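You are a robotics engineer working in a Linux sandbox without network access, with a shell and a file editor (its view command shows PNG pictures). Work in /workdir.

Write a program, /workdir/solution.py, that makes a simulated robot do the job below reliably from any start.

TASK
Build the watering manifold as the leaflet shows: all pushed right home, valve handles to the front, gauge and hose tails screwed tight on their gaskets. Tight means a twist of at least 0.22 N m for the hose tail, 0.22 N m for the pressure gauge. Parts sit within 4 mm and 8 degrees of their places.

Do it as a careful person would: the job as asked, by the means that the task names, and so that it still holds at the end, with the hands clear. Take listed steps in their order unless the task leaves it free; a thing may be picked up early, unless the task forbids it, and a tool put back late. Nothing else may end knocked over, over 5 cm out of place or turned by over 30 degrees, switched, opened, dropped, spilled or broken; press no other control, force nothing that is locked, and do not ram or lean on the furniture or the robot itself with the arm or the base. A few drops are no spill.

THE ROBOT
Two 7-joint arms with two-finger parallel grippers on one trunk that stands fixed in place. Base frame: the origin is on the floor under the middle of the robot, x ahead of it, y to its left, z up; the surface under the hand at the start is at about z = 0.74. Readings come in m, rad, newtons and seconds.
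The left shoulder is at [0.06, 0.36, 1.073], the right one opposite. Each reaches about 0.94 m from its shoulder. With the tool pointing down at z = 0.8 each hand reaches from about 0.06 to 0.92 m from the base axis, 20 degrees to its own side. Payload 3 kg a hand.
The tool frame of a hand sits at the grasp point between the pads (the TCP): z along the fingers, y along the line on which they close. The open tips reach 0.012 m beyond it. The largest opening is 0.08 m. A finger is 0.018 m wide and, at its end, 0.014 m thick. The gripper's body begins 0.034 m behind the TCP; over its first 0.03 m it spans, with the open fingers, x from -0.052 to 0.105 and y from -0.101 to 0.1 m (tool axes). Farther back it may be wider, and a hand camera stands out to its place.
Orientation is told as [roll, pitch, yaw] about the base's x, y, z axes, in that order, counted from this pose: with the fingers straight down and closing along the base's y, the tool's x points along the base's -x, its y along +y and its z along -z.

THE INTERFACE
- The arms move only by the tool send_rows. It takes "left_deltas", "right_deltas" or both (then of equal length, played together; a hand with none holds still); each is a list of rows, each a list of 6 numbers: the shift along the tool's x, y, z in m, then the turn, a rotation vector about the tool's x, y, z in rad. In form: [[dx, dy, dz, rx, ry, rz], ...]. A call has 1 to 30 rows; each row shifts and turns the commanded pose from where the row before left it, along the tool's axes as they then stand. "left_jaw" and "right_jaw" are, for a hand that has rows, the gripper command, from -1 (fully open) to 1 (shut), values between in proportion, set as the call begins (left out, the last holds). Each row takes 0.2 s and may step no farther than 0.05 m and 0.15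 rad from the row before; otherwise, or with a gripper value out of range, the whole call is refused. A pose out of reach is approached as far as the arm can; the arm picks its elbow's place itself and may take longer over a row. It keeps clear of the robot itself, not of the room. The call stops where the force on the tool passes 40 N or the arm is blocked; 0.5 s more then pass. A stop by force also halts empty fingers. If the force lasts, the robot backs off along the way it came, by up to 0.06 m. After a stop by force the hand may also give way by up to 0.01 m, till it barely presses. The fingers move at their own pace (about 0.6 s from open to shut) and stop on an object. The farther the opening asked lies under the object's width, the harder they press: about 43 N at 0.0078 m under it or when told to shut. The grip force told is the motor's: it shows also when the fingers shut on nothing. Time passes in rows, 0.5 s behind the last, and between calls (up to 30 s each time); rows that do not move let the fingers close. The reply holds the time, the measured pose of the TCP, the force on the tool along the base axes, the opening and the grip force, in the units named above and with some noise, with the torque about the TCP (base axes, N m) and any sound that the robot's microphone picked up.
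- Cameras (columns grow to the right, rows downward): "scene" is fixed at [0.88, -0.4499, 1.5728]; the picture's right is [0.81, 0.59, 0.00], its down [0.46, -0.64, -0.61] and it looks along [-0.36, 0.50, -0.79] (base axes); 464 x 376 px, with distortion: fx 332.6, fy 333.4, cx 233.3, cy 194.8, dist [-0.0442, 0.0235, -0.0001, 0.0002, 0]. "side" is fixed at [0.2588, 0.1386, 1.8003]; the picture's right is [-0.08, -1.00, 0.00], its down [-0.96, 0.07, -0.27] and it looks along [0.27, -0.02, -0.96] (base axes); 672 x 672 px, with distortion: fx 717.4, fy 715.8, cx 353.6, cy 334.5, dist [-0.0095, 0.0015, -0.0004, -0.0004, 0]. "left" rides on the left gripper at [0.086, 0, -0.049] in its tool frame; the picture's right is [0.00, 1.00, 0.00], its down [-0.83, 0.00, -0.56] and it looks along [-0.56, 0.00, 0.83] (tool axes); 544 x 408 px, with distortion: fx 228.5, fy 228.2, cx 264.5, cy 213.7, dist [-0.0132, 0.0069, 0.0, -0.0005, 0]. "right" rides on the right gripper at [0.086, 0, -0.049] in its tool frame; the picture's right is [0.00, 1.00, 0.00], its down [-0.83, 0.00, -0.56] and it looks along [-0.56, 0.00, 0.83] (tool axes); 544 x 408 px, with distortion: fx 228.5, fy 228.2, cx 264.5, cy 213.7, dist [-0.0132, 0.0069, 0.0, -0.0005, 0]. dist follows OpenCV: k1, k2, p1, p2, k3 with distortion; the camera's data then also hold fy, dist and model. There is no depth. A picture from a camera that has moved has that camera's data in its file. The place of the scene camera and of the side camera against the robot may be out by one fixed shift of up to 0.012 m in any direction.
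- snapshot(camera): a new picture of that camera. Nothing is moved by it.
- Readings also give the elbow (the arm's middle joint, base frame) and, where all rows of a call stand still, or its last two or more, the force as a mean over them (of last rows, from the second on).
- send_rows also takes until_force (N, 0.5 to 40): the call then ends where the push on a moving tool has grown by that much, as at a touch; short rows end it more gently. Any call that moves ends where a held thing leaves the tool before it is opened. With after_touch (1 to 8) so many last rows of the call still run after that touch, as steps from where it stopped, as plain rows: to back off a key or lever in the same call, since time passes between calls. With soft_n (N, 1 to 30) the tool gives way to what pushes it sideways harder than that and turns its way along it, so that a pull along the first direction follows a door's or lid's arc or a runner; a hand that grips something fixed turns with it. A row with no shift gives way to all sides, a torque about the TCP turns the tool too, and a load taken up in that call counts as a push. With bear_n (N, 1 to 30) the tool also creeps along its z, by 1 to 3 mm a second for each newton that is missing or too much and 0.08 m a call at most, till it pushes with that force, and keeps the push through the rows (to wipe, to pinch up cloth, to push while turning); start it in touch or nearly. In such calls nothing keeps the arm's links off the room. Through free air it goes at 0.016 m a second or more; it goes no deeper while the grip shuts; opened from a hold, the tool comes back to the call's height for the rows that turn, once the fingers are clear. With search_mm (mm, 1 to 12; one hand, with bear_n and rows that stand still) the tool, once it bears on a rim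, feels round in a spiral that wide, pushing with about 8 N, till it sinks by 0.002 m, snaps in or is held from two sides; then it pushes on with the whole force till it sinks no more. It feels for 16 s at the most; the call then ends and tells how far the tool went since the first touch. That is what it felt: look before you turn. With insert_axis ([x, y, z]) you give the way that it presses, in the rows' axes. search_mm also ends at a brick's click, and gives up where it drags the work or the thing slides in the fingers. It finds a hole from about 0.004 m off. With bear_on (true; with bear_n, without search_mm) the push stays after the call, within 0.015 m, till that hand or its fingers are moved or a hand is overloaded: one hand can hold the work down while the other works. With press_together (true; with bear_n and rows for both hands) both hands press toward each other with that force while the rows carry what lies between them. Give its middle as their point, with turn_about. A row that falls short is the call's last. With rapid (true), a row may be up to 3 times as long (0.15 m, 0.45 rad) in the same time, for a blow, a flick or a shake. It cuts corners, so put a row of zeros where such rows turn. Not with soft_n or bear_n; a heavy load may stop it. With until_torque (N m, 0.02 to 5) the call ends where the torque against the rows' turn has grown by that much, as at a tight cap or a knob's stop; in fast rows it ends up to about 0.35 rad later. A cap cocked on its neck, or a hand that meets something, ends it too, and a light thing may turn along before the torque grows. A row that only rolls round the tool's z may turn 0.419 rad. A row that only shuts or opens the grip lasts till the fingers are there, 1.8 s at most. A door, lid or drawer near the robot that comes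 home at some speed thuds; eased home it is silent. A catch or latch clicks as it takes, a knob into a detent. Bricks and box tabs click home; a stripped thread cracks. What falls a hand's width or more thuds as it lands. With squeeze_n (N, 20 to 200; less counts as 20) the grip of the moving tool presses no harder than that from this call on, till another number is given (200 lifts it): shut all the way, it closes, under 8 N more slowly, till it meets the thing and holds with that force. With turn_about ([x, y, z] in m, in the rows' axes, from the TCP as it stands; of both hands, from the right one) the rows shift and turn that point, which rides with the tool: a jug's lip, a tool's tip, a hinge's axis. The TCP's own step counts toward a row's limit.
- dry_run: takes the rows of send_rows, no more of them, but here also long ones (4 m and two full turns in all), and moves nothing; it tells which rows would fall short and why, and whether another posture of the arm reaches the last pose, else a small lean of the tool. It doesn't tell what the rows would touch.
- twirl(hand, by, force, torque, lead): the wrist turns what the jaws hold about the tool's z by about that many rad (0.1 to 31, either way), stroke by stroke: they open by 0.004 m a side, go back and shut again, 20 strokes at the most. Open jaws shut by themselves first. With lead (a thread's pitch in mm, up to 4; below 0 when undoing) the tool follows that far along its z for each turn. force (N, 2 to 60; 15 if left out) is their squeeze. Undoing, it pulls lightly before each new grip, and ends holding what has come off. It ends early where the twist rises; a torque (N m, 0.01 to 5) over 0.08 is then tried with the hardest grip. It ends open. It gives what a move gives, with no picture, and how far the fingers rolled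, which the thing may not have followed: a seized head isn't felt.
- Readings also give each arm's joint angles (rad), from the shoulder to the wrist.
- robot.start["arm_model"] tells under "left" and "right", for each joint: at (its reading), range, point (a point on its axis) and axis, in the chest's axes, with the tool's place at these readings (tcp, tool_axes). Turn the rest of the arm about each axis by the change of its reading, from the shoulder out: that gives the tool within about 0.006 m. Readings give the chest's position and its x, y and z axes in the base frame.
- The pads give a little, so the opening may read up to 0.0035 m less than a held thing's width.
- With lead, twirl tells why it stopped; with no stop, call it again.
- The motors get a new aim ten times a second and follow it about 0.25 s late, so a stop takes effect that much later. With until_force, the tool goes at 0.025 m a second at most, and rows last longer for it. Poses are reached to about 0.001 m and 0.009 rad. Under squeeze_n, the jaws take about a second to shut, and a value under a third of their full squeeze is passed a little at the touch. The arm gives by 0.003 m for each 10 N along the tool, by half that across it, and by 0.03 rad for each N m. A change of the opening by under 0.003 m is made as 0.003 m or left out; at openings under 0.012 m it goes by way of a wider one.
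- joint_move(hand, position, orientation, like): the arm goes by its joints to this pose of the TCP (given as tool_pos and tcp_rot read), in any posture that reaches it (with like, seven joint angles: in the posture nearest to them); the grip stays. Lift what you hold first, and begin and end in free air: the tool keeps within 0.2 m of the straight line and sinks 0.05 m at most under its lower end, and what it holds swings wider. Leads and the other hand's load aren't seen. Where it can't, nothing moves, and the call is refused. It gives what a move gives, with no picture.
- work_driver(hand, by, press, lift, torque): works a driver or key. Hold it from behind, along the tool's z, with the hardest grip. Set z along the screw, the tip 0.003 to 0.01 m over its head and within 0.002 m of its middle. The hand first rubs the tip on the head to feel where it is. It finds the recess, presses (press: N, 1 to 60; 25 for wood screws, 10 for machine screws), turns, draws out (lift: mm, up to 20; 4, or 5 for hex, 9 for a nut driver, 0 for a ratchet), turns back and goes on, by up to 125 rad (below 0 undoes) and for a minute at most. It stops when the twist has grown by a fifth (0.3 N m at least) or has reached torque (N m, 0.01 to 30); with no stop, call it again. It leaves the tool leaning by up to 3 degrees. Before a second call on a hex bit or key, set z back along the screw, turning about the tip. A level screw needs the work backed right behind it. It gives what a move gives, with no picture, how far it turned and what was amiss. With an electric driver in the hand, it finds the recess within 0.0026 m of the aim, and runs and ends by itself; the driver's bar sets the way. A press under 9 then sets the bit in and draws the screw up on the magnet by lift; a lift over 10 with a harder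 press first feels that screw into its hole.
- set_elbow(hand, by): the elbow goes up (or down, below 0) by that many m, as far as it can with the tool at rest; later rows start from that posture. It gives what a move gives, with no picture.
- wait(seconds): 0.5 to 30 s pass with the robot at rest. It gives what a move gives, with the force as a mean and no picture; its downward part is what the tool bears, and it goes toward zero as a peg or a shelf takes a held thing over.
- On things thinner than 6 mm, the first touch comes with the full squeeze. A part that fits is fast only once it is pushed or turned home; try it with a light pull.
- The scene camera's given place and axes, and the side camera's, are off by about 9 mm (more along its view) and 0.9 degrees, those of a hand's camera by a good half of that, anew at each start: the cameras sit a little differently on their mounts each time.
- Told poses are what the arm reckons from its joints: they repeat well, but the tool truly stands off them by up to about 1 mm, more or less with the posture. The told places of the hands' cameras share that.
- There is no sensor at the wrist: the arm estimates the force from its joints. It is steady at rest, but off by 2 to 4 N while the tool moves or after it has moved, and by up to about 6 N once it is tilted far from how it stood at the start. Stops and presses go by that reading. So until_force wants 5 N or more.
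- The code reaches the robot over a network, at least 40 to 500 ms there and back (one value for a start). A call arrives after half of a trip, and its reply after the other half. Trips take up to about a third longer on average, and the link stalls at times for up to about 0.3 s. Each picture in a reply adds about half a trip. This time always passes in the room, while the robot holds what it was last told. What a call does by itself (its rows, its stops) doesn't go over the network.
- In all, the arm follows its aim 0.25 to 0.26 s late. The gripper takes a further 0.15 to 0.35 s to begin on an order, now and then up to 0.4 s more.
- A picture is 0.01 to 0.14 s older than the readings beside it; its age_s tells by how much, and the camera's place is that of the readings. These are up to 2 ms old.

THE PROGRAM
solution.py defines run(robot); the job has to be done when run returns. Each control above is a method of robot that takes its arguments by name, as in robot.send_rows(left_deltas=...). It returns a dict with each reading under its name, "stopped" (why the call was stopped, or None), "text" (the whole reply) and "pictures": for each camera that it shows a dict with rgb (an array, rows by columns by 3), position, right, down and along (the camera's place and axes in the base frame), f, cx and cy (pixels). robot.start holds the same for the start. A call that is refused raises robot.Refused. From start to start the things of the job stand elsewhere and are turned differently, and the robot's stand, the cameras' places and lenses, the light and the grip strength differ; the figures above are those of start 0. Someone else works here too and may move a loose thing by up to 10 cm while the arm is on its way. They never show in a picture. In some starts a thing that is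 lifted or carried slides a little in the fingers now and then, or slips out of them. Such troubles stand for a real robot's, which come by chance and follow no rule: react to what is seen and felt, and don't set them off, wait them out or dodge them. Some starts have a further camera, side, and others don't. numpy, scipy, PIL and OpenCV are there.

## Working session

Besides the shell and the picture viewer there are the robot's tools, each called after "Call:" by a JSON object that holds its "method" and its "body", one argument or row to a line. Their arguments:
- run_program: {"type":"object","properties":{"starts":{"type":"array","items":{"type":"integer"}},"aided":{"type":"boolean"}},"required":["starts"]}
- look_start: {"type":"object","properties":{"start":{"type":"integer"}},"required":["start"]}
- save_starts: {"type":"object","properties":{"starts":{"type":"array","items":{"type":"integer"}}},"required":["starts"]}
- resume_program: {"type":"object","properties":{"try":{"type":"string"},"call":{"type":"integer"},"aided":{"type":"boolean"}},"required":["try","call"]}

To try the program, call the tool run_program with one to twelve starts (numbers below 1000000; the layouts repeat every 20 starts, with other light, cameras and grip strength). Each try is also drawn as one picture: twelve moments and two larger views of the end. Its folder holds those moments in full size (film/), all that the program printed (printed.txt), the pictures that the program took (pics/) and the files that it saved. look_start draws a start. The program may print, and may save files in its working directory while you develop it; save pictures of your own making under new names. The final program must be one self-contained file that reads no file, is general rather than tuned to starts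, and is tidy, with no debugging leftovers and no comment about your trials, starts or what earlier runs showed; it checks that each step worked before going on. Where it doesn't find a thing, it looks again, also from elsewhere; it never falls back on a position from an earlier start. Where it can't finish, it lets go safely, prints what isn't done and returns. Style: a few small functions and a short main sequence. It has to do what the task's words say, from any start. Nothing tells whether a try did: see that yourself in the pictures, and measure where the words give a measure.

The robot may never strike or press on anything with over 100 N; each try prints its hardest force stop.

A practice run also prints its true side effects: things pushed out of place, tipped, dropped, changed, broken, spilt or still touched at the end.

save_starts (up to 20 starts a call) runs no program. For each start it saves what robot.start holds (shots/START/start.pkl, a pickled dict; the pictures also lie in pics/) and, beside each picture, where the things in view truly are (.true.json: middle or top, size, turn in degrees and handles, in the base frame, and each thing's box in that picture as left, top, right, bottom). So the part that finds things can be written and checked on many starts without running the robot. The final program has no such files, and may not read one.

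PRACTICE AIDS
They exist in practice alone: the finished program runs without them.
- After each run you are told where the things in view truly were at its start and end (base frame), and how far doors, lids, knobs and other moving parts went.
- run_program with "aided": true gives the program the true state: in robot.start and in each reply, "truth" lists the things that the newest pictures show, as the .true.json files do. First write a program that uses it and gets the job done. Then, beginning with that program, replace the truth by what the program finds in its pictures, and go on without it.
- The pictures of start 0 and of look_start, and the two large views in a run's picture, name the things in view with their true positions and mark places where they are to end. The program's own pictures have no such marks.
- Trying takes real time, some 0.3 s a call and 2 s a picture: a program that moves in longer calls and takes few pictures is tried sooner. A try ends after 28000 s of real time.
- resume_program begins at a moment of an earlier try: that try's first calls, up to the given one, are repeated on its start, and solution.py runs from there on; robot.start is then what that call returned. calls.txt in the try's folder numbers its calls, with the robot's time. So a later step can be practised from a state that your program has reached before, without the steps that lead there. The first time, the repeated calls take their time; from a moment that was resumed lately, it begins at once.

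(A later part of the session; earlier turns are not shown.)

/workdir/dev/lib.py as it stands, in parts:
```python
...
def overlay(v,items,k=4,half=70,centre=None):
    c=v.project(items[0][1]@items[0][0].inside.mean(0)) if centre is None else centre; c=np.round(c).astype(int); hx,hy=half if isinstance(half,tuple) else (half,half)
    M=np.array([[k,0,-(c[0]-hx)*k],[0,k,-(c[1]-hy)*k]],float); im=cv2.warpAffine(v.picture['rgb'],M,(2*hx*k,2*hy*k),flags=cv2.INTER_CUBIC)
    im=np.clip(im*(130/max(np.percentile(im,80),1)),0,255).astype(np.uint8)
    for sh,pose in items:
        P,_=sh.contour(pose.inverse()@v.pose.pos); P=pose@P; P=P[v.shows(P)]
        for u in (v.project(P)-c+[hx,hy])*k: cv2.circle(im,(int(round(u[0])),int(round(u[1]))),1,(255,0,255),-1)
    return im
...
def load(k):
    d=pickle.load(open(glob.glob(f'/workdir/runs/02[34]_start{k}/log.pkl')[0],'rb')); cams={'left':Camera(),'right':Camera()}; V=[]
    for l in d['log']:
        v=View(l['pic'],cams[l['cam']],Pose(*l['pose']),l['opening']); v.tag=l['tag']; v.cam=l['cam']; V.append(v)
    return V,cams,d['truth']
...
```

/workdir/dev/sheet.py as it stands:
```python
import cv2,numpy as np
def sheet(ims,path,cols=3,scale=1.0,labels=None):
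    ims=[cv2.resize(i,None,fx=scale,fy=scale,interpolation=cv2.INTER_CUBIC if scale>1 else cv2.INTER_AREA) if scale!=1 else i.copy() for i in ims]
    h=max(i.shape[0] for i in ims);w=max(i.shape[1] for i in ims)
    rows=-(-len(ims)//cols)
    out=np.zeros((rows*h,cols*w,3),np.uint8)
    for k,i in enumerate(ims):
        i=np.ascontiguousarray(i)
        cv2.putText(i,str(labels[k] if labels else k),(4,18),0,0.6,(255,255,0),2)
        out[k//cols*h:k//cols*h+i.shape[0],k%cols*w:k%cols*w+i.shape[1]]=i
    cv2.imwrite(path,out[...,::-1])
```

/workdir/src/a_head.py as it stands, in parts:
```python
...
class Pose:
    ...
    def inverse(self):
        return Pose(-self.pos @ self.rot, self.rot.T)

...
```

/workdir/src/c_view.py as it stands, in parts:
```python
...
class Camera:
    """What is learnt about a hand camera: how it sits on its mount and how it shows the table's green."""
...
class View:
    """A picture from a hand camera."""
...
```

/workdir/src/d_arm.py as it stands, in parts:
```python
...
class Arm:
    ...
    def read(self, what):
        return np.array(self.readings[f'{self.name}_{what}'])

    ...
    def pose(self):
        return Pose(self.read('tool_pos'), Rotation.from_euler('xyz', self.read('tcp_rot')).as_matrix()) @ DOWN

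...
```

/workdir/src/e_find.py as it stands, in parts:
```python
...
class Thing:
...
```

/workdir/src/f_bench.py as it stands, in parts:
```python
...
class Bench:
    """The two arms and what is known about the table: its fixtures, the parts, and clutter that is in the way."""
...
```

View /workdir/start0/pics/000_scene.png

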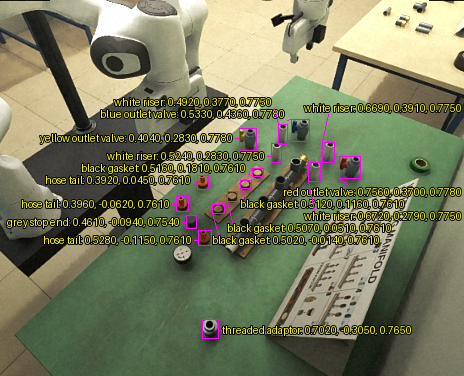

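```bash
cd /workdir && cut -c1-210 runs/040_start2/full.txt | grep -v "misplacement\|held w" | head -120
```

```text
  50 #32 cal right 5 met 0.75 [ 5.  -1.5  7.7 -4.1 -1.6 -0. ] [568.4 -50.7 740. ]
  74 #43 cal left 5 met 0.77 [ 7.3 -5.8 -2.5  0.1  5.3  1.3] [568.1 -49.7 740. ]
  74 #43 survey 17 ['hose tail']
  74 #43 STEP 0 stop end
  74 #43 shift_aside gauge right cost 0.3 tilts 0 0 yaws 0 59 [ 576.3 -330.9  740. ] -> [331.9  40.  741. ]
  95 #46   v20 take gauge met 0.88 [ 576.8 -330.9  740. ] d [0.5 0.  0. ] [0. 0. 0.] 
 103 #52     send_rows right [ 575.8 -330.9  899.8] F [3.0, -0.9, -1.2] w 0.0154 stopped in row 3 (right hand): the held thing left the tool 
fitting the stop end: the right hand did not get there: stopped in row 3 (right hand): the held thing left the tool; the commanded pose is now the measured one
 107 #55     let go gap 113.0 free_hands
 118 #63   v22 seek_on_stem stop end NOT SEEN met 0.35 like 0.03 d [0. 0. 0.] [0. 0. 0.] true [0.649, -0.091, 0.754] y7 t0
 150 #85 survey 17 ['hose tail', 'gauge']
 150 #85 shift_aside gauge right cost 1.7 tilts 55 14 yaws -44 45 [ 614.7 -282.5  755.8] -> [335.9  44.  741. ]
 164 #88   v34 take gauge met 0.59 [ 615.6 -281.2  755.8] d [0.9 1.3 0. ] [-0.  -0.  -2.6] 
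 181 #97     let go gap 1.2 put_down
 184 #99 push_on stop end right cost 2.1 tilts 27 63 yaws 150 -63 [649.7 -91.2 740. ] -> [ 568.3 -243.7  776. ]
 191 #103   v36 take stop end met 0.68 [649.2 -92.6 740. ] d [-0.6 -1.4  0. ] [0. 0. 0.] true [0.649, -0.091, 0.754] y7 t0
 210 #113   v38 held stop end seem [-0.8  0.1 -1.   0. ] [-2.9  0.1 -1.1  0. ] 0.61 [-8.2  9.6 16.4  0. ] 0.41 USED true-nominal(tool) [-0.8  0.3  0.4] t90 F41.5
 212 #116     send_rows right [ 567.5 -286.6  779.1] F [2.3, -1.3, -4.3] w 0.0319 UNTIL 
 214 #117     send_rows right [ 567.6 -266.2  777.6] F [2.7, -2.6, -3.8] w 0.0318 stopped in row 2 (right hand): it sank and bears again, or is held from two sides {'the right tool went since the first touch': 
 219 #118     send_rows right [ 567.3 -266.2  777.7] F [3.6, 0.3, -5.2] w 0.0318 UNTIL 
 221 #118     let go gap 1.8 push_on
 224 #121   v39 confirm stop end SEEN met 0.77 like 0.88 d [ 0.5 -1.7 -2.4] [-1.9 -0.3 -1.3] true [0.568, -0.258, 0.776] y180 t90
 224 #121 STEP 1 riser
 224 #121 push_on riser right cost 0.3 tilts 0 0 yaws 29 45 [651.7  13.4 740. ] -> [568.   92.8 795. ]
 232 #125   v40 take riser met 0.86 [651.1  12.8 740. ] d [-0.6 -0.6  0. ] [0. 0. 0.] true [0.651, 0.013, 0.775] y44 t0
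 242 #133   v42 held riser seem [-1.3  0.4 -1.1  0. ] [-1.3  0.7  1.1  0. ] 0.52 [-3.9  1.2  3.7  0. ] 0.50  true-nominal(tool) [-0.1 -0.4 -0.5] t0 F41.1
 249 #140     send_rows right [568.1  92.2 852.8] F [0.4, -1.5, 0.3] w 0.0256 UNTIL 
 251 #140     let go gap 0.0 push_on
 254 #143   v43 confirm riser SEEN met 0.73 like 0.86 d [ 0.4 -0.4 -0.3] [-0.3  0.2 -0. ] true [0.568, 0.092, 0.83] y60 t0
 254 #143 STEP 2 riser
 254 #143 push_on riser left cost 0.3 tilts 0 0 yaws -30 -29 [513.4 153.5 740. ] -> [568.1  -2.2 795. ]
 264 #146   v44 take riser met 0.99 [513.2 152.8 740. ] d [-0.2 -0.7  0. ] [0. 0. 0.] true [0.513, 0.153, 0.775] y-164 t0
 275 #155   v46 held riser seem [ 2.8 -2.  -2.7  0. ] [-0.3  0.3  0.4  0. ] 0.70 [-0.3  0.3  0.4  0. ] 0.70  true-nominal(tool) [-0.1  0.   0. ] t0 F40.8
 279 #158     send_rows left [568.2  -2.9 852.8] F [0.2, 0.4, -1.0] w 0.0256 UNTIL 
 281 #158     let go gap -0.1 push_on
 284 #161   v47 confirm riser SEEN met 0.72 like 0.89 d [ 0.4  0.6 -0.4] [-0.2 -0.2  0. ] true [0.568, -0.002, 0.83] y-165 t0
 284 #161 STEP 3 riser
 284 #161 push_on riser left cost 0.3 tilts 0 0 yaws -59 -44 [ 309.1 -172.2  740. ] -> [568.2 -97.2 795. ]
 288 #163   v48 take riser met 0.98 [ 308.5 -172.9  740. ] d [-0.6 -0.6  0. ] [0. 0. 0.] true [0.309, -0.173, 0.775] y89 t0
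 300 #172   v50 held riser seem [-0.3  0.2 -1.4  0. ] [0.2 0.2 0.2 0. ] 0.72 [ 2.7 -2.  -1.3  0. ] 0.79  true-nominal(tool) [-0.6 -0.2  0.2] t0 F40.6
 306 #178     send_rows left [568.3 -97.6 852.8] F [0.0, 0.0, -1.6] w 0.0256 UNTIL 
 308 #178     let go gap 0.2 push_on
 311 #181   v51 confirm riser SEEN met 0.76 like 0.87 d [ 0.1 -0.5 -0.8] [-0.2 -0.1 -0. ] true [0.568, -0.097, 0.83] y105 t0
 311 #181 STEP 4 riser
 311 #181 push_on riser right cost 0.3 tilts 0 0 yaws 59 15 [315.5 234.2 740. ] -> [ 568.2 -192.2  795. ]
 323 #184   v52 take riser met 0.89 [315.  233.3 740. ] d [-0.5 -0.8  0. ] [0. 0. 0.] true [0.315, 0.234, 0.775] y-1 t0
 337 #193   v54 held riser seem [ 0.7 -0.9 -1.4  0. ] [ 0.1 -0.5 -0.9  0. ] 0.61 [-2.5  0.2  1.6  0. ] 0.67  true-nominal(tool) [-1.2  0.3 -0.2] t0 F40.9
 340 #197     send_rows right [ 569.3 -192.7  880.4] F [1.4, -0.8, 2.0] w 0.0256 UNTIL 
 341 #198     send_rows right [ 567.9 -192.7  853.1] F [1.4, -1.1, 3.6] w 0.0256 stopped in row 2 (right hand): it sank and bears again, or is held from two sides {'the right tool went since the first touch': [
 345 #199     send_rows right [ 568.1 -192.6  853. ] F [2.5, -0.8, 1.9] w 0.0256 UNTIL 
 347 #199     let go gap -0.3 push_on
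 350 #202   v55 confirm riser SEEN met 0.60 like 0.82 d [0.1 0.1 1. ] [ 0.2 -0.7 -0. ] true [0.568, -0.192, 0.83] y-45 t0
 350 #202 STEP 5 red valve
 350 #202 push_on red valve left cost 0.6 tilts 0 0 yaws -28 -164 [629.8 222.5 740. ] -> [568.   92.8 841. ]
 358 #205   v56 take red valve met 0.74 [629.6 222.  740. ] d [-0.2 -0.5  0. ] [0.  0.  0.5] true [0.638, 0.215, 0.778] y47 t0
 373 #214   v58 held red valve seem [ 0.1 -0.6 -0.  -2.6] [ 4.4 -0.2  4.1 -4.1] 0.32 [ 8.5 -0.8  3.  -9.7] 0.30 USED true-nominal(tool) [1.9 0.2 7.7] t9 F40.8
 375 #216     send_rows left [565.4  92.1 910.1] F [-0.4, 0.5, -1.7] w 0.0406 UNTIL 
 376 #217     send_rows left [567.4  91.4 896.9] F [-0.6, -0.4, -0.4] w 0.0406 stopped in row 2 (left hand): it sank and bears again, or is held from two sides {'the left tool went since the first touch': [0.00
 379 #218     send_rows left [568.7  92.3 896.6] F [0.5, -1.0, -1.5] w 0.0406 UNTIL 
 382 #218     let go gap 5.7 push_on
 385 #221   v59 confirm red valve SEEN met 0.80 like 0.44 d [-0.9  0.1 -0.2] [ 0.2 -0.3  2.5] true [0.557, 0.092, 0.879] y-87 t0
 385 #221 STEP 6 blue valve
 385 #221 push_on blue valve left cost 0.6 tilts 0 0 yaws 83 -29 [510.7 323.1 740. ] -> [568.1  -2.2 841. ]
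 396 #226   v60 take blue valve met 0.60 [510.2 323.1 740. ] d [-0.5 -0.   0. ] [0. 0. 1.] true [0.515, 0.313, 0.778] y24 t0
 410 #235   v62 held blue valve seem [ 0.6 -0.8 -0.3  1.7] [ 0.6 -0.3 -0.1 -0.5] 0.56 [ 0.6 -0.3 -0.1 -0.5] 0.56  true-nominal(tool) [ 0.4 -0.  -0.3] t0 F40.2
 415 #239     send_rows left [568.9  -3.1 890.4] F [-0.3, -0.2, 0.1] w 0.0398 UNTIL 
 417 #239     let go gap 0.0 push_on
 420 #242   v63 confirm blue valve SEEN met 0.60 like 0.84 d [-0.5  0.5  1.3] [-0.3 -0.4 -0.1] true [0.557, -0.002, 0.879] y-91 t0
 420 #242 STEP 7 yellow valve
 420 #242 push_on yellow valve left cost 0.5 tilts 0 0 yaws 3 -29 [448.8 230.1 740. ] -> [568.2 -97.2 841. ]
 425 #246   v64 take yellow valve met 0.64 [448.  230.1 740. ] d [-0.8 -0.1  0. ] [0.  0.  2.7] true [0.439, 0.224, 0.778] y-56 t0
 438 #255   v66 held yellow valve seem [ 0.4 -0.9 -0.5  0.5] [0.1 0.4 0.1 0.4] 0.54 [-0.   0.5  0.1  0.7] 0.53  true-nominal(tool) [ 0.2 -0.6 -0.1] t0 F40.8
 442 #259     send_rows left [568.9 -98.1 890.9] F [0.1, -0.2, -0.9] w 0.0398 UNTIL 
 444 #259     let go gap 0.1 push_on
 447 #262   v67 confirm yellow valve SEEN met 0.55 like 0.83 d [-0.5  0.2  1.1] [-0.  -0.   0.7] true [0.558, -0.097, 0.879] y-91 t0
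 447 #262 STEP 8 adaptor
 447 #262 push_on adaptor right cost 0.3 tilts 0 0 yaws 15 45 [ 649.  -228.9  740. ] -> [ 568.2 -192.2  841. ]
 459 #267   v68 take adaptor met 0.62 [ 648.8 -229.2  740. ] d [-0.2 -0.3  0. ] [0. 0. 0.] true [0.648, -0.229, 0.765] y-136 t0
 471 #276   v70 held adaptor seem [-1.3  0.1  1.9  0. ] [-2.   1.2  0.8  0. ] 0.52 [-2.1  1.2  0.8  0. ] 0.52 USED true-nominal(tool) [ 0.   0.1 -0.1] t1 F41.1
 474 #279     send_rows right [ 567.3 -194.   868.7] F [2.5, 0.5, 2.2] w 0.0367 UNTIL 
 477 #279     let go gap -1.3 push_on
 480 #282   v71 confirm adaptor SEEN met 0.66 like 0.67 d [0.1 0.2 0.2] [ 0.   0.1 -0. ] true [0.568, -0.192, 0.866] y-105 t0
 480 #282 STEP 9 gasket
 480 #282 lay_gasket gasket right cost 2.2 tilts 0 0 yaws 24 45 [ 452.4 -141.   760.7] -> [568.   92.8 905. ]
 487 #286   v72 take gasket met 0.86 [ 452.8 -141.7  760.7] d [ 0.4 -0.7  0. ] [0. 0. 0.] true [0.452, -0.141, 0.761] y-95 t0
 546 #328   v74 held gasket seem [-0.2 -0.2 -1.3  0. ] [ 0.1 -0.1 -0.5  0. ] 0.75 [ 0.8 -0.6 -0.3  0. ] 0.76  true-nominal(tool) [-0.5 -0.4 -0.6] t0 F0.6
 557 #338     let go gap 9.0 lay_gasket
 566 #348     send_rows right [568.   91.9 931.8] F [2.8, -0.7, 1.1] w 0.0286 UNTIL 
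 576 #355     send_rows right [567.7  92.3 930.5] F [0.9, -0.2, 0.0] w 0.0286 UNTIL 
 586 #360     send_rows right [568.4  92.2 928.4] F [2.8, 0.3, 1.7] w 0.0286 UNTIL 
 600 #368     send_rows right [567.8  92.  918.9] F [3.9, 1.6, 3.0] w 0.0286 UNTIL 
 606 #371   v75 confirm gasket NOT SEEN met 0.61 like 0.15 d [0. 0. 0.] [0. 0. 0.] true [0.569, 0.093, 0.905] y-71 t0
fitting the gasket: the gasket is not seen in its place
 620 #380     joint_move right [ 330.3 -559.9 1080. ] F [1.6, -1.0, 0.7] w 0.0606  
 630 #385   v76 seek_on_stem gasket NOT SEEN met 0.84 like 0.26 d [0. 0. 0.] [0. 0. 0.] true [0.569, 0.093, 0.905] y-71 t0
 661 #406 survey 16 ['hose tail']
 661 #406 lay_gasket gasket right cost 2.3 tilts 0 0 yaws 24 45 [458.4 -76.8 760.7] -> [568.   92.8 905. ]
 671 #409   v88 take gasket met 0.84 [458.5 -76.6 760.7] d [0.1 0.2 0. ] [0. 0. 0.] true [0.458, -0.077, 0.761] y-95 t0
 703 #438   v90 held gasket seem [-0.1  0.  -1.6  0. ] [ 0.   0.3 -0.4  0. ] 0.74 [ 1.  -0.2 -0.   0. ] 0.77  true-nominal(tool) [0.6 0.1 0.4] t0 F0.7
 707 #440     let go gap 10.5 lay_gasket
 720 #453     send_rows right [568.   92.7 922.2] F [1.8, -0.8, -0.2] w 0.0288 UNTIL 
 730 #459     send_rows right [569.   92.8 922.4] F [1.8, 1.3, 1.9] w 0.0288 UNTIL 
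 740 #464     send_rows right [568.9  92.5 922.3] F [2.2, -0.2, 2.0] w 0.0288 UNTIL 
 753 #470     send_rows right [568.6  92.4 922.3] F [1.6, 0.0, 0.9] w 0.0289 UNTIL 
 768 #482     send_rows right [568.6  92.4 922.3] F [1.6, 0.2, 1.2] w 0.0288 UNTIL 
 782 #494     send_rows right [568.7  92.6 922.2] F [2.4, 0.6, 1.3] w 0.0288 UNTIL 
fitting the gasket: the gasket does not lie flat
 808 #507   v91 seek_on_stem gasket SEEN met 0.77 like 0.41 d [0.2 0.5 3. ] [-0.2  1.   0. ] true [0.569, 0.093, 0.908] y-77 t0
 839 #528 survey 16 ['hose tail']
 854 #534     send_rows left [569.3  92.2 922.6] F [-0.1, -1.1, 0.1] w 0.0292 UNTIL 
 870 #547     send_rows left [568.5  92.2 922.5] F [-0.3, -0.5, 0.1] w 0.0292 UNTIL 
 882 #556     send_rows left [568.8  91.9 922.4] F [0.1, -0.6, 0.1] w 0.0293 UNTIL 
 895 #565     send_rows left [568.2  92.5 922.5] F [-0.6, -0.8, 0.9] w 0.0293 UNTIL 
 909 #578     send_rows left [568.6  93.  922.5] F [-0.2, -0.4, 0.2] w 0.0293 UNTIL 
 920 #584     send_rows left [569.3  92.4 922.7] F [-0.3, -0.9, -1.5] w 0.0293 UNTIL 
fitting the gasket: the gasket does not lie flat
 938 #597   v104 seek_on_stem gasket SEEN met 0.75 like 0.33 d [0.2 0.5 3.9] [-0.4 -0.1  0. ] true [0.569, 0.093, 0.908] y-77 t0
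 971 #618 survey 16 ['hose tail']
 992 #630     send_rows left [569.4  93.  922.6] F [-0.5, -0.3, 0.2] w 0.0288 UNTIL 
1002 #635     send_rows left [569.2  92.9 922.5] F [-0.4, -0.9, 0.3] w 0.0288 UNTIL 
```

```bash
cd /workdir && cut -c1-210 runs/040_start3/full.txt | head -40; echo; cut -c1-210 runs/040_start4/full.txt | grep -v "misplacement\|held w" | head -130
```

```text
  61 #32 cal right 5 met 0.74 [10.   7.1 -8.4  0.2 -1.  -4.5] [666.3  49.6 740. ]
  90 #43 cal left 5 met 0.79 [-7.9  3.8 -1.1  4.2 -2.8 -4.2] [667.7  49.8 740. ]
  90 #43 survey 17 []
  90 #43 STEP 0 stop end
  90 #43 shift_aside gauge right cost 0.4 tilts 0 0 yaws 29 14 [ 654.8 -208.6  740. ] -> [ 468.  -247.9  741. ]
fitting the stop end: the gauge is not where it was
 131 #57   v21 seek_on_stem stop end NOT SEEN met 0.51 like 0.05 d [0. 0. 0.] [0. 0. 0.] true [0.773, -0.159, 0.754] y96 t0
 174 #79 survey 17 []
 174 #79 shift_aside gauge right cost 0.4 tilts 0 0 yaws 15 15 [ 659.4 -269.4  740. ] -> [ 460.  -247.9  741. ]
 187 #81   v33 take gauge met 0.83 [ 659.7 -271.1  740. ] d [ 0.3 -1.7  0. ] [0. 0. 0.] 
 197 #86     held w 0.0484 f 42.2
 205 #90     let go gap 0.0 put_down
 208 #92 push_on stop end right cost 2.2 tilts 54 37 yaws -90 79 [ 770.5 -156.8  740. ] -> [ 668.  -144.2  776. ]
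 216 #96   v35 take stop end met 0.43 [ 771.8 -158.4  740. ] d [ 1.3 -1.6  0. ] [0. 0. 0.] true [0.773, -0.159, 0.754] y96 t0
 225 #101     held w 0.0319 f 42.5
 235 #105   v37 held stop end seem [0.  0.6 2.  0. ] [ 1.4 -0.7  0.7  0. ] 0.31 [ 3.  -1.4 -2.5  0. ] 0.34  true-nominal(tool) [-1.2  0.3  0.2] t90 F42.7
 235 #105   v37 misplacement manifold met 0.32 [667.7  49.8 740. ] d [0. 0. 0.] [0. 0. 0.] 
fitting the stop end: the manifold is not seen where it should be
 255 #114     let go gap -7.6 put_down
 272 #123   v38 seek_on_stem stop end NOT SEEN met 0.49 like 0.05 d [0. 0. 0.] [0. 0. 0.] true [0.772, -0.159, 0.754] y96 t0
 313 #145 survey 17 []
 313 #145 push_on stop end right cost 2.2 tilts 54 37 yaws -75 79 [ 770.7 -157.   740. ] -> [ 668.  -144.2  776. ]
 329 #148   v50 take stop end met 0.42 [ 770.4 -157.8  740. ] d [-0.3 -0.8  0. ] [0. 0. 0.] true [0.772, -0.159, 0.754] y96 t0
 338 #153     held w 0.0319 f 43.1
 348 #157   v52 held stop end seem [-1.6  0.  -0.4  0. ] [ 3.2 -1.7 -0.2  0. ] 0.43 [10.1 -6.4  5.   0. ] 0.48 USED true-nominal(tool) [-2.6 -1.1 -1.8] t90 F43.1
 348 #157   v52 misplacement manifold met 0.31 [667.7  49.8 740. ] d [0. 0. 0.] [0. 0. 0.] 
fitting the stop end: the manifold is not seen where it should be
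 365 #165     send_rows right [ 770.1 -157.9  761.4] F [0.5, -2.2, 0.3] w 0.0319 UNTIL 
 367 #165     let go gap -4.1 put_down
 383 #174   v53 seek_on_stem stop end NOT SEEN met 0.52 like 0.05 d [0. 0. 0.] [0. 0. 0.] true [0.771, -0.159, 0.754] y96 t0
 427 #196 survey 17 []
 427 #196 push_on stop end right cost 2.2 tilts 54 37 yaws -75 79 [ 769.4 -157.7  740. ] -> [ 668.  -144.2  776. ]
 441 #199   v65 take stop end met 0.40 [ 770.4 -159.   740. ] d [ 1.  -1.4  0. ] [0. 0. 0.] true [0.771, -0.159, 0.754] y96 t0
 451 #204     held w 0.0319 f 43.4
 461 #208   v67 held stop end seem [ 1.6 -0.8 -1.1  0. ] [ 0.7 -0.4 -3.8  0. ] 0.46 [ 5.4 -4.3 -6.1  0. ] 0.49 USED true-nominal(tool) [-1.2 -0.3 -0.6] t90 F42.5
 461 #208   v67 misplacement manifold met 0.29 [667.7  49.8 740. ] d [0. 0. 0.] [0. 0. 0.] 
fitting the stop end: the manifold is not seen where it should be
 480 #216     let go gap -6.1 put_down
 496 #225   v68 seek_on_stem stop end NOT SEEN met 0.50 like 0.05 d [0. 0. 0.] [0. 0. 0.] true [0.771, -0.159, 0.754] y96 t0
 539 #247 survey 17 []

  52 #32 cal right 5 met 0.79 [ 1.   1.6 -7.2 -1.5 -0.5 -0.6] [619.6  99.9 740. ]
  76 #43 cal left 5 met 0.77 [-5.3 -8.8  4.6  3.5  3.5  7.9] [617.6  99.9 740. ]
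  76 #43 survey 17 ['hose tail', 'hose tail']
  76 #43 STEP 0 stop end
  76 #43 shift_aside stop end left cost 0.4 tilts 0 0 yaws 29 -60 [729.4  30.4 740. ] -> [ 407.  -283.7  741. ]
  96 #46   v20 take stop end met 0.52 [729.1  31.2 740. ] d [-0.2  0.8  0. ] [0. 0. 0.] true [0.729, 0.031, 0.754] y69 t0
 104 #52     send_rows left [728.8  31.7 791.1] F [0.9, 1.4, 0.1] w 0.0 stopped in row 1 (left hand): the held thing left the tool 
fitting the stop end: the left hand did not get there: stopped in row 1 (left hand): the held thing left the tool; the commanded pose is now the measured one
 105 #52     let go gap 28.6 free_hands
 126 #63   v22 seek_on_stem stop end NOT SEEN met 0.35 like 0.01 d [0. 0. 0.] [0. 0. 0.] true [0.739, 0.032, 0.754] y62 t0
 161 #85 survey 17 ['hose tail', 'hose tail']
 161 #85 shift_aside riser left cost 0.4 tilts 0 0 yaws -15 -60 [754.2  90.5 740. ] -> [ 390.8 -263.8  741. ]
 180 #88   v34 take riser met 0.89 [754.8  91.7 740. ] d [0.7 1.1 0. ] [0. 0. 0.] true [0.755, 0.092, 0.775] y-179 t0
 197 #97     let go gap -0.6 put_down
 200 #99 push_on stop end right cost 3.6 tilts 27 63 yaws -45 -63 [738.2  30.8 740. ] -> [617.  -94.1 776. ]
fitting the stop end: the stop end is not where it was
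 231 #114   v37 seek_on_stem stop end NOT SEEN met 0.33 like 0.01 d [0. 0. 0.] [0. 0. 0.] true [0.691, 0.08, 0.754] y64 t0
 266 #136 survey 17 ['hose tail', 'hose tail']
 266 #136 push_on stop end right cost 3.8 tilts 27 63 yaws 135 -63 [690.2  79.5 740. ] -> [617.  -94.1 776. ]
 282 #139   v49 take stop end met 0.59 [692.1  80.2 740. ] d [1.9 0.7 0. ] [0. 0. 0.] true [0.691, 0.08, 0.754] y64 t0
 301 #149   v51 held stop end seem [-1.3  0.9 -0.5  0. ] [-1.7  0.6  0.4  0. ] 0.59 [ 1.4  1.9 16.5  0. ] 0.46  true-nominal(tool) [-0.1  0.2  0.5] t90 F36.0
 306 #155     send_rows right [ 618.4 -136.7  776.6] F [1.6, -0.3, -0.4] w 0.0323 UNTIL 
 308 #156     send_rows right [ 618.  -116.1  777. ] F [3.7, -1.8, 0.0] w 0.0323 stopped in row 2 (right hand): it sank and bears again, or is held from two sides {'the right tool went since the first touch': [
 310 #157     send_rows right [ 618. -116.  777.] F [1.4, -3.9, 3.2] w 0.0323 UNTIL 
 313 #157     let go gap 1.0 push_on
 316 #160   v52 confirm stop end SEEN met 0.74 like 0.79 d [ 0.8 -1.8 -2.9] [-1.2 -0.  -0.2] true [0.618, -0.109, 0.776] y180 t90
 316 #160 STEP 1 riser
 316 #160 push_on riser left cost 0.3 tilts 0 0 yaws -59 -15 [ 391.1 -263.1  740. ] -> [618.1 242.4 795. ]
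 329 #164   v53 take riser met 0.96 [ 390.1 -263.3  740. ] d [-1.  -0.2  0. ] [0. 0. 0.] true [0.39, -0.263, 0.775] y136 t0
 343 #172   v55 held riser seem [-0.5  0.2 -0.8  0. ] [-0.  -0.   0.1  0. ] 0.46 [-0.  -0.   0.1  0. ] 0.46  true-nominal(tool) [0.5 0.2 0.2] t0 F36.1
 350 #178     send_rows left [618.4 242.7 853. ] F [0.7, 1.4, 2.2] w 0.0256 UNTIL 
 352 #178     let go gap -0.1 push_on
 355 #181   v56 confirm riser SEEN met 0.70 like 0.87 d [-0.3 -0.2 -0.5] [-0.   0.4  0. ] true [0.618, 0.242, 0.83] y180 t0
 355 #181 STEP 2 riser
 355 #181 push_on riser right cost 0.3 tilts 0 0 yaws 59 44 [459.6 317.1 740. ] -> [617.8 147.4 795. ]
 368 #185   v57 take riser met 0.85 [461.2 316.8 740. ] d [ 1.7 -0.3  0. ] [0. 0. 0.] true [0.46, 0.317, 0.775] y35 t0
 381 #194   v59 held riser seem [-2.9  1.3  0.6  0. ] [ 2.  -0.8 -1.4  0. ] 0.49 [ 2.6 -1.1 -1.7  0. ] 0.50 USED true-nominal(tool) [1.  0.5 0.1] t0 F36.3
 387 #201     send_rows right [620.6 148.3 866.9] F [-0.4, 2.3, -0.5] w 0.0258 UNTIL 
 389 #202     send_rows right [619.5 147.6 853.1] F [1.4, 3.6, 3.9] w 0.0258 stopped in row 2 (right hand): it sank and bears again, or is held from two sides {'the right tool went since the first touch': [-0.0
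 393 #203     send_rows right [619.8 148.1 853.3] F [-0.1, 0.7, 2.7] w 0.0258 UNTIL 
 395 #203     let go gap 1.1 push_on
 398 #206   v60 confirm riser SEEN met 0.74 like 0.83 d [ 0.2 -0.2 -0.9] [-0.3  0.   0. ] true [0.618, 0.147, 0.83] y19 t0
 398 #206 STEP 3 riser
 398 #206 push_on riser right cost 0.3 tilts 0 0 yaws 59 29 [393.  142.5 740. ] -> [617.5  52.4 795. ]
 401 #208   v61 take riser met 0.87 [394.8 141.9 740. ] d [ 1.8 -0.6  0. ] [0. 0. 0.] true [0.393, 0.142, 0.775] y-83 t0
 414 #217   v63 held riser seem [-1.9  0.1 -0.2  0. ] [ 0.5 -0.8  0.7  0. ] 0.68 [ 0.5 -0.8  0.7  0. ] 0.68  true-nominal(tool) [ 1.   0.5 -0.1] t0 F35.6
 420 #222     send_rows right [618.9  52.4 852.8] F [0.3, 1.0, 2.0] w 0.0258 UNTIL 
 422 #222     let go gap -0.7 push_on
 425 #225   v64 confirm riser SEEN met 0.70 like 0.85 d [ 0.7  0.5 -0.9] [-0.2  0.1 -0. ] true [0.618, 0.053, 0.83] y-113 t0
 425 #225 STEP 4 riser
 425 #225 push_on riser left cost 0.4 tilts 0 0 yaws 29 -30 [623.6 364.2 740. ] -> [617.2 -42.6 795. ]
 435 #228   v65 take riser met 0.91 [623.4 364.8 740. ] d [-0.1  0.6  0. ] [0. 0. 0.] true [0.624, 0.365, 0.775] y35 t0
 450 #237   v67 held riser seem [ 1.5 -1.7 -1.9  0. ] [0.7 0.  0.1 0. ] 0.29 [ 0.9 -0.1  0.1  0. ] 0.30  true-nominal(tool) [-0.  -0.9  0.2] t0 F36.0
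 461 #248     send_rows left [617.5 -42.5 852.6] F [0.5, 2.8, -0.1] w 0.0256 UNTIL 
 463 #248     let go gap -0.2 push_on
 467 #251   v68 confirm riser SEEN met 0.75 like 0.92 d [-0.1 -0.6 -0.5] [ 0.   0.3 -0. ] true [0.618, -0.043, 0.83] y-27 t0
 467 #251 STEP 5 red valve
 467 #251 push_on red valve left cost 0.6 tilts 0 0 yaws -121 -15 [710.3 256.4 740. ] -> [618.1 242.4 841. ]
 472 #254   v69 take red valve met 0.58 [710.3 256.9 740. ] d [0.  0.5 0. ] [ 0.   0.  -1.4] true [0.714, 0.268, 0.778] y163 t0
 486 #263   v71 held red valve seem [-2.1  0.7  0.3  1. ] [-0.5  1.3  1.  -0.5] 0.43 [ 5.4 -5.4 -0.8  0.6] 0.47  true-nominal(tool) [ 0.8 -0.7  0.2] t0 F36.4
 492 #268     send_rows left [618.9 241.4 890.3] F [0.1, 0.2, 1.0] w 0.0409 UNTIL 
 494 #268     let go gap -0.1 push_on
 497 #271   v72 confirm red valve SEEN met 0.57 like 0.80 d [-0.4  0.2  1.1] [ 0.1 -0.1  2. ] true [0.607, 0.242, 0.879] y-89 t0
 497 #271 STEP 6 blue valve
 497 #271 push_on blue valve left cost 0.7 tilts 0 0 yaws -133 -30 [689.2 365.9 740. ] -> [617.8 147.4 841. ]
 505 #275   v73 take blue valve met 0.58 [688.6 366.7 740. ] d [-0.6  0.8  0. ] [ 0.   0.  -0.7] true [0.692, 0.377, 0.778] y166 t0
 520 #284   v75 held blue valve seem [ 0.8 -1.3 -0.4  0.8] [ 1.2 -0.9 -0.9  1.1] 0.42 [ 2.7 -4.2  0.2 -1.5] 0.44  true-nominal(tool) [-0.1 -0.5  0. ] t0 F35.9
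 527 #291     send_rows left [618.7 146.8 890.7] F [0.8, 1.1, 0.5] w 0.0399 UNTIL 
 529 #291     let go gap 0.1 push_on
 533 #294   v76 confirm blue valve SEEN met 0.52 like 0.86 d [-0.1  0.2  1.1] [-0.1 -0.2  0.2] true [0.607, 0.147, 0.879] y-90 t0
 533 #294 STEP 7 yellow valve
 533 #294 push_on yellow valve right cost 0.6 tilts 0 0 yaws 32 29 [427. 231. 740.] -> [617.5  52.4 841. ]
 545 #298   v77 take yellow valve met 0.56 [428.7 230.4 740. ] d [ 1.8 -0.5  0. ] [ 0.   0.  -0.9] true [0.417, 0.23, 0.778] y-86 t0
 558 #307   v79 held yellow valve seem [ 0.5 -0.8 -0.3  0.6] [ 0.7 -0.4 -0.5  0.5] 0.44 [ 3.2 -2.6 -1.7  2.6] 0.41  true-nominal(tool) [ 1.5 -0.1  0. ] t0 F36.3
 562 #310     send_rows right [619.8  52.1 890.9] F [0.6, 3.0, 2.2] w 0.0401 UNTIL 
 564 #310     let go gap 0.0 push_on
 567 #313   v80 confirm yellow valve SEEN met 0.58 like 0.79 d [-0.4 -0.4  1. ] [ 0.1 -0.1 -0.5] true [0.607, 0.052, 0.879] y-89 t0
 567 #313 STEP 8 adaptor
 567 #313 push_on adaptor left cost 0.3 tilts 0 0 yaws -45 -45 [356.   65.3 740. ] -> [617.2 -42.6 841. ]
 580 #318   v81 take adaptor met 0.71 [356.   65.3 740. ] d [-0.  0.  0.] [0. 0. 0.] true [0.356, 0.065, 0.765] y-55 t0
 593 #327   v83 held adaptor seem [ 0.3 -0.7 -0.5  0. ] [-0.   0.2 -0.5  0. ] 0.35 [-2.9  2.4  4.2  0. ] 0.46 USED true-nominal(tool) [-0.6  1.   0.8] t0 F36.0
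 602 #337     send_rows left [616.5 -40.9 875.5] F [0.6, -0.5, 1.5] w 0.0378 UNTIL 
 604 #338     send_rows left [617.6 -42.4 868.6] F [-1.0, -0.7, 0.7] w 0.0378 UNTIL 
 607 #338     let go gap -2.3 push_on
 611 #341   v84 confirm adaptor SEEN met 0.62 like 0.74 d [ 0.3 -0.3  0.5] [-0.1  0.1 -0. ] true [0.618, -0.043, 0.866] y-55 t0
 611 #341 STEP 9 gasket
 611 #341 lay_gasket gasket left cost 2.3 tilts 0 0 yaws 2 -15 [520.  236.2 760.7] -> [618.1 242.4 905. ]
 620 #345   v85 take gasket met 0.84 [520.6 236.4 760.7] d [0.6 0.2 0. ] [0. 0. 0.] true [0.52, 0.236, 0.761] y-88 t0
 644 #365   v87 held gasket seem [-0.1  0.1 -1.9  0. ] [ 0.1  0.5 -0.1  0. ] 0.70 [ 1.  -0.1  0.4  0. ] 0.70  true-nominal(tool) [ 0.1 -0.5 -0.1] t0 F0.7
 656 #375     let go gap 8.9 lay_gasket
 663 #381     send_rows left [617.1 242.6 928.2] F [0.1, 0.5, -0.7] w 0.0291 UNTIL 
 676 #390     send_rows left [617.  242.8 919. ] F [0.7, 0.0, 0.3] w 0.0291 UNTIL 
 682 #393   v88 confirm gasket SEEN met 0.54 like 0.43 d [0.7 1.2 2.3] [ 0.5  0.1 -0. ] true [0.619, 0.242, 0.905] y-104 t0
 682 #393 STEP 10 gasket
 682 #393 lay_gasket gasket left cost 2.4 tilts 0 0 yaws 2 -45 [522.4 171.2 760.7] -> [617.8 147.4 905. ]
 690 #396   v89 take gasket met 0.84 [523.  171.5 760.7] d [0.6 0.2 0. ] [0. 0. 0.] true [0.523, 0.171, 0.761] y-88 t0
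 730 #423   v91 held gasket seem [-0.2 -0.2 -1.9  0. ] [ 0.1 -0.1  0.2  0. ] 0.79 [ 1.1 -0.7  0.6  0. ] 0.85  true-nominal(tool) [-0.4  0.4  0.2] t0 F0.8
 737 #428     let go gap 8.2 lay_gasket
 750 #441     send_rows left [617.9 147.6 918.7] F [-0.4, 0.1, 0.9] w 0.0295 UNTIL 
 756 #444   v92 confirm gasket SEEN met 0.55 like 0.39 d [-1.4 -0.1  3.3] [-0.2 -1.6  0. ] true [0.618, 0.147, 0.905] y-136 t0
 756 #444 STEP 11 gasket
 756 #444 lay_gasket gasket left cost 2.3 tilts 0 0 yaws 2 -15 [524.8 106.3 760.7] -> [617.5  52.4 905. ]
 762 #447   v93 take gasket met 0.86 [525.6 106.4 760.7] d [0.8 0.1 0. ] [0. 0. 0.] true [0.525, 0.106, 0.761] y-88 t0
 801 #475   v95 held gasket seem [-0.  -0.2 -1.7  0. ] [ 0.   1.7 -0.2  0. ] 0.80 [ 0.3  1.5 -0.1  0. ] 0.77  true-nominal(tool) [-0.1 -0.6  1.5] t0 F1.8
 812 #485     let go gap 7.8 lay_gasket
 818 #490     send_rows left [617.9  52.3 918.7] F [0.8, 0.5, 0.5] w 0.0289 UNTIL 
 824 #493   v96 confirm gasket SEEN met 0.54 like 0.52 d [-1.  -1.2  1.5] [ 1.7 -2.4  0. ] true [0.618, 0.052, 0.905] y-105 t0
 824 #493 STEP 12 gasket
 824 #493 lay_gasket gasket left cost 2.7 tilts 9 10 yaws -27 -45 [527.2  41.3 760.7] -> [617.2 -42.6 879. ]
 830 #496   v97 take gasket met 0.84 [528.2  41.5 760.7] d [1.1 0.2 0. ] [0. 0. 0.] true [0.528, 0.041, 0.761] y-88 t0
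 856 #517   v99 held gasket seem [ 0.1 -0.4 -1.3  0. ] [0.2 1.  0.2 0. ] 0.85 [ 1.9 -0.1  0.8  0. ] 0.94  true-nominal(tool) [ 1.  -0.1  1.2] t0 F0.5
 860 #519     let go gap 10.5 lay_gasket
 870 #528     send_rows left [618.5 -42.6 892.7] F [0.5, 1.2, 2.4] w 0.0289 UNTIL 
 876 #531   v100 confirm gasket SEEN met 0.48 like 0.57 d [-1.5 -0.2  2.3] [-0.5 -0.4  0. ] true [0.618, -0.043, 0.879] y-113 t0
 876 #531 END real 702
```

```bash
cd /workdir && nproc && free -g | head -2 && ls runs | tail -30 | tr '\n' ' ' && grep -h "held .* seem" runs/0[34]*/full.txt runs/0[23]*/printed.txt 2>/dev/null | wc -l; cat >> dev/lib.py <<'E'
def loadlog(d):
    L=pickle.load(open(f'/workdir/runs/{d}/log.pkl','rb')); V=[]
    for l in L:
        c=Camera(); c.mount,c.green=l['mount'],l['green']
        if c.green is None: c.green=[m['green'] for m in L if m['cam']==l['cam'] and m['green'] is not None][0]
        v=View(dict(l['pic'],rgb=cv2.imdecode(l['png'],1)),c,Pose(*l['pose']),l['opening']); v.tag,v.cam,v.truth,v.fits=l['tag'],l['cam'],l['truth'],[Thing(n,Pose(p,r)) for n,p,r in l['fits']]; V.append(v)
    return V
class FakeRobot:
    Refused=Exception
    def __init__(s,k): s.start=pickle.load(open(f'/workdir/shots/{k}/start.pkl','rb'))
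def loadstate(d,step):
    k=int(d.split('start')[1])%20; s=pickle.load(open(f'/workdir/runs/{d}/state{step:02d}.pkl','rb')); r=FakeRobot(k); r.start['arm_model']=s['model']; b=Bench(r)
    b.fixtures=[Thing(n,Pose(p,q)) for n,p,q in s['fix']]; b.parts=[Thing(n,Pose(p,q),f) for n,p,q,f in s['parts']]; b.clutter,b.spots=s['clutter'],s['spots']
    for a,(m,g) in zip(b.arms,s['cams']): a.camera.mount,a.camera.green=m,g
    return b
E
cat > /tmp/t1.py <<'E'
exec(open('/workdir/dev/lib.py').read())
ims=[]
for d,i in (('040_start1',31),('040_start2',58),('040_start3',52),('040_start4',83)):
    V=loadlog(d); th=V[i-2].fits[0]; grip=th.pose.inverse()@V[i-1].tool
    for v in (V[i-1],V[i]): ims.append(overlay(v,[(th.shape,v.tool@grip.inverse())],k=2,half=(95,110)))
cv2.imwrite('/workdir/v/a.png',np.vstack([np.hstack(ims[:4]),np.hstack(ims[4:])])[...,::-1])
E
python /tmp/t1.py; ls shots | tr '\n' ' '
```

```text
2
               total        used        free      shared  buff/cache   available
Mem:               3           0           3           0           0           3
024_start10 024_start11 024_start12 024_start13 024_start14 024_start15 024_start16 024_start17 024_start18 024_start19 025_start0 026_start0 027_start0 028_start0 029_start0 030_start0 031_start0 032_start0 033_start0 034_start0 035_start0 036_start0 037_start0 038_start0 039_start1 039_start2 040_start1 040_start2 040_start3 040_start4 39
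0 1 10 11 12 13 14 15 16 17 18 19 2 3 4 5 6 7 8 9 
```

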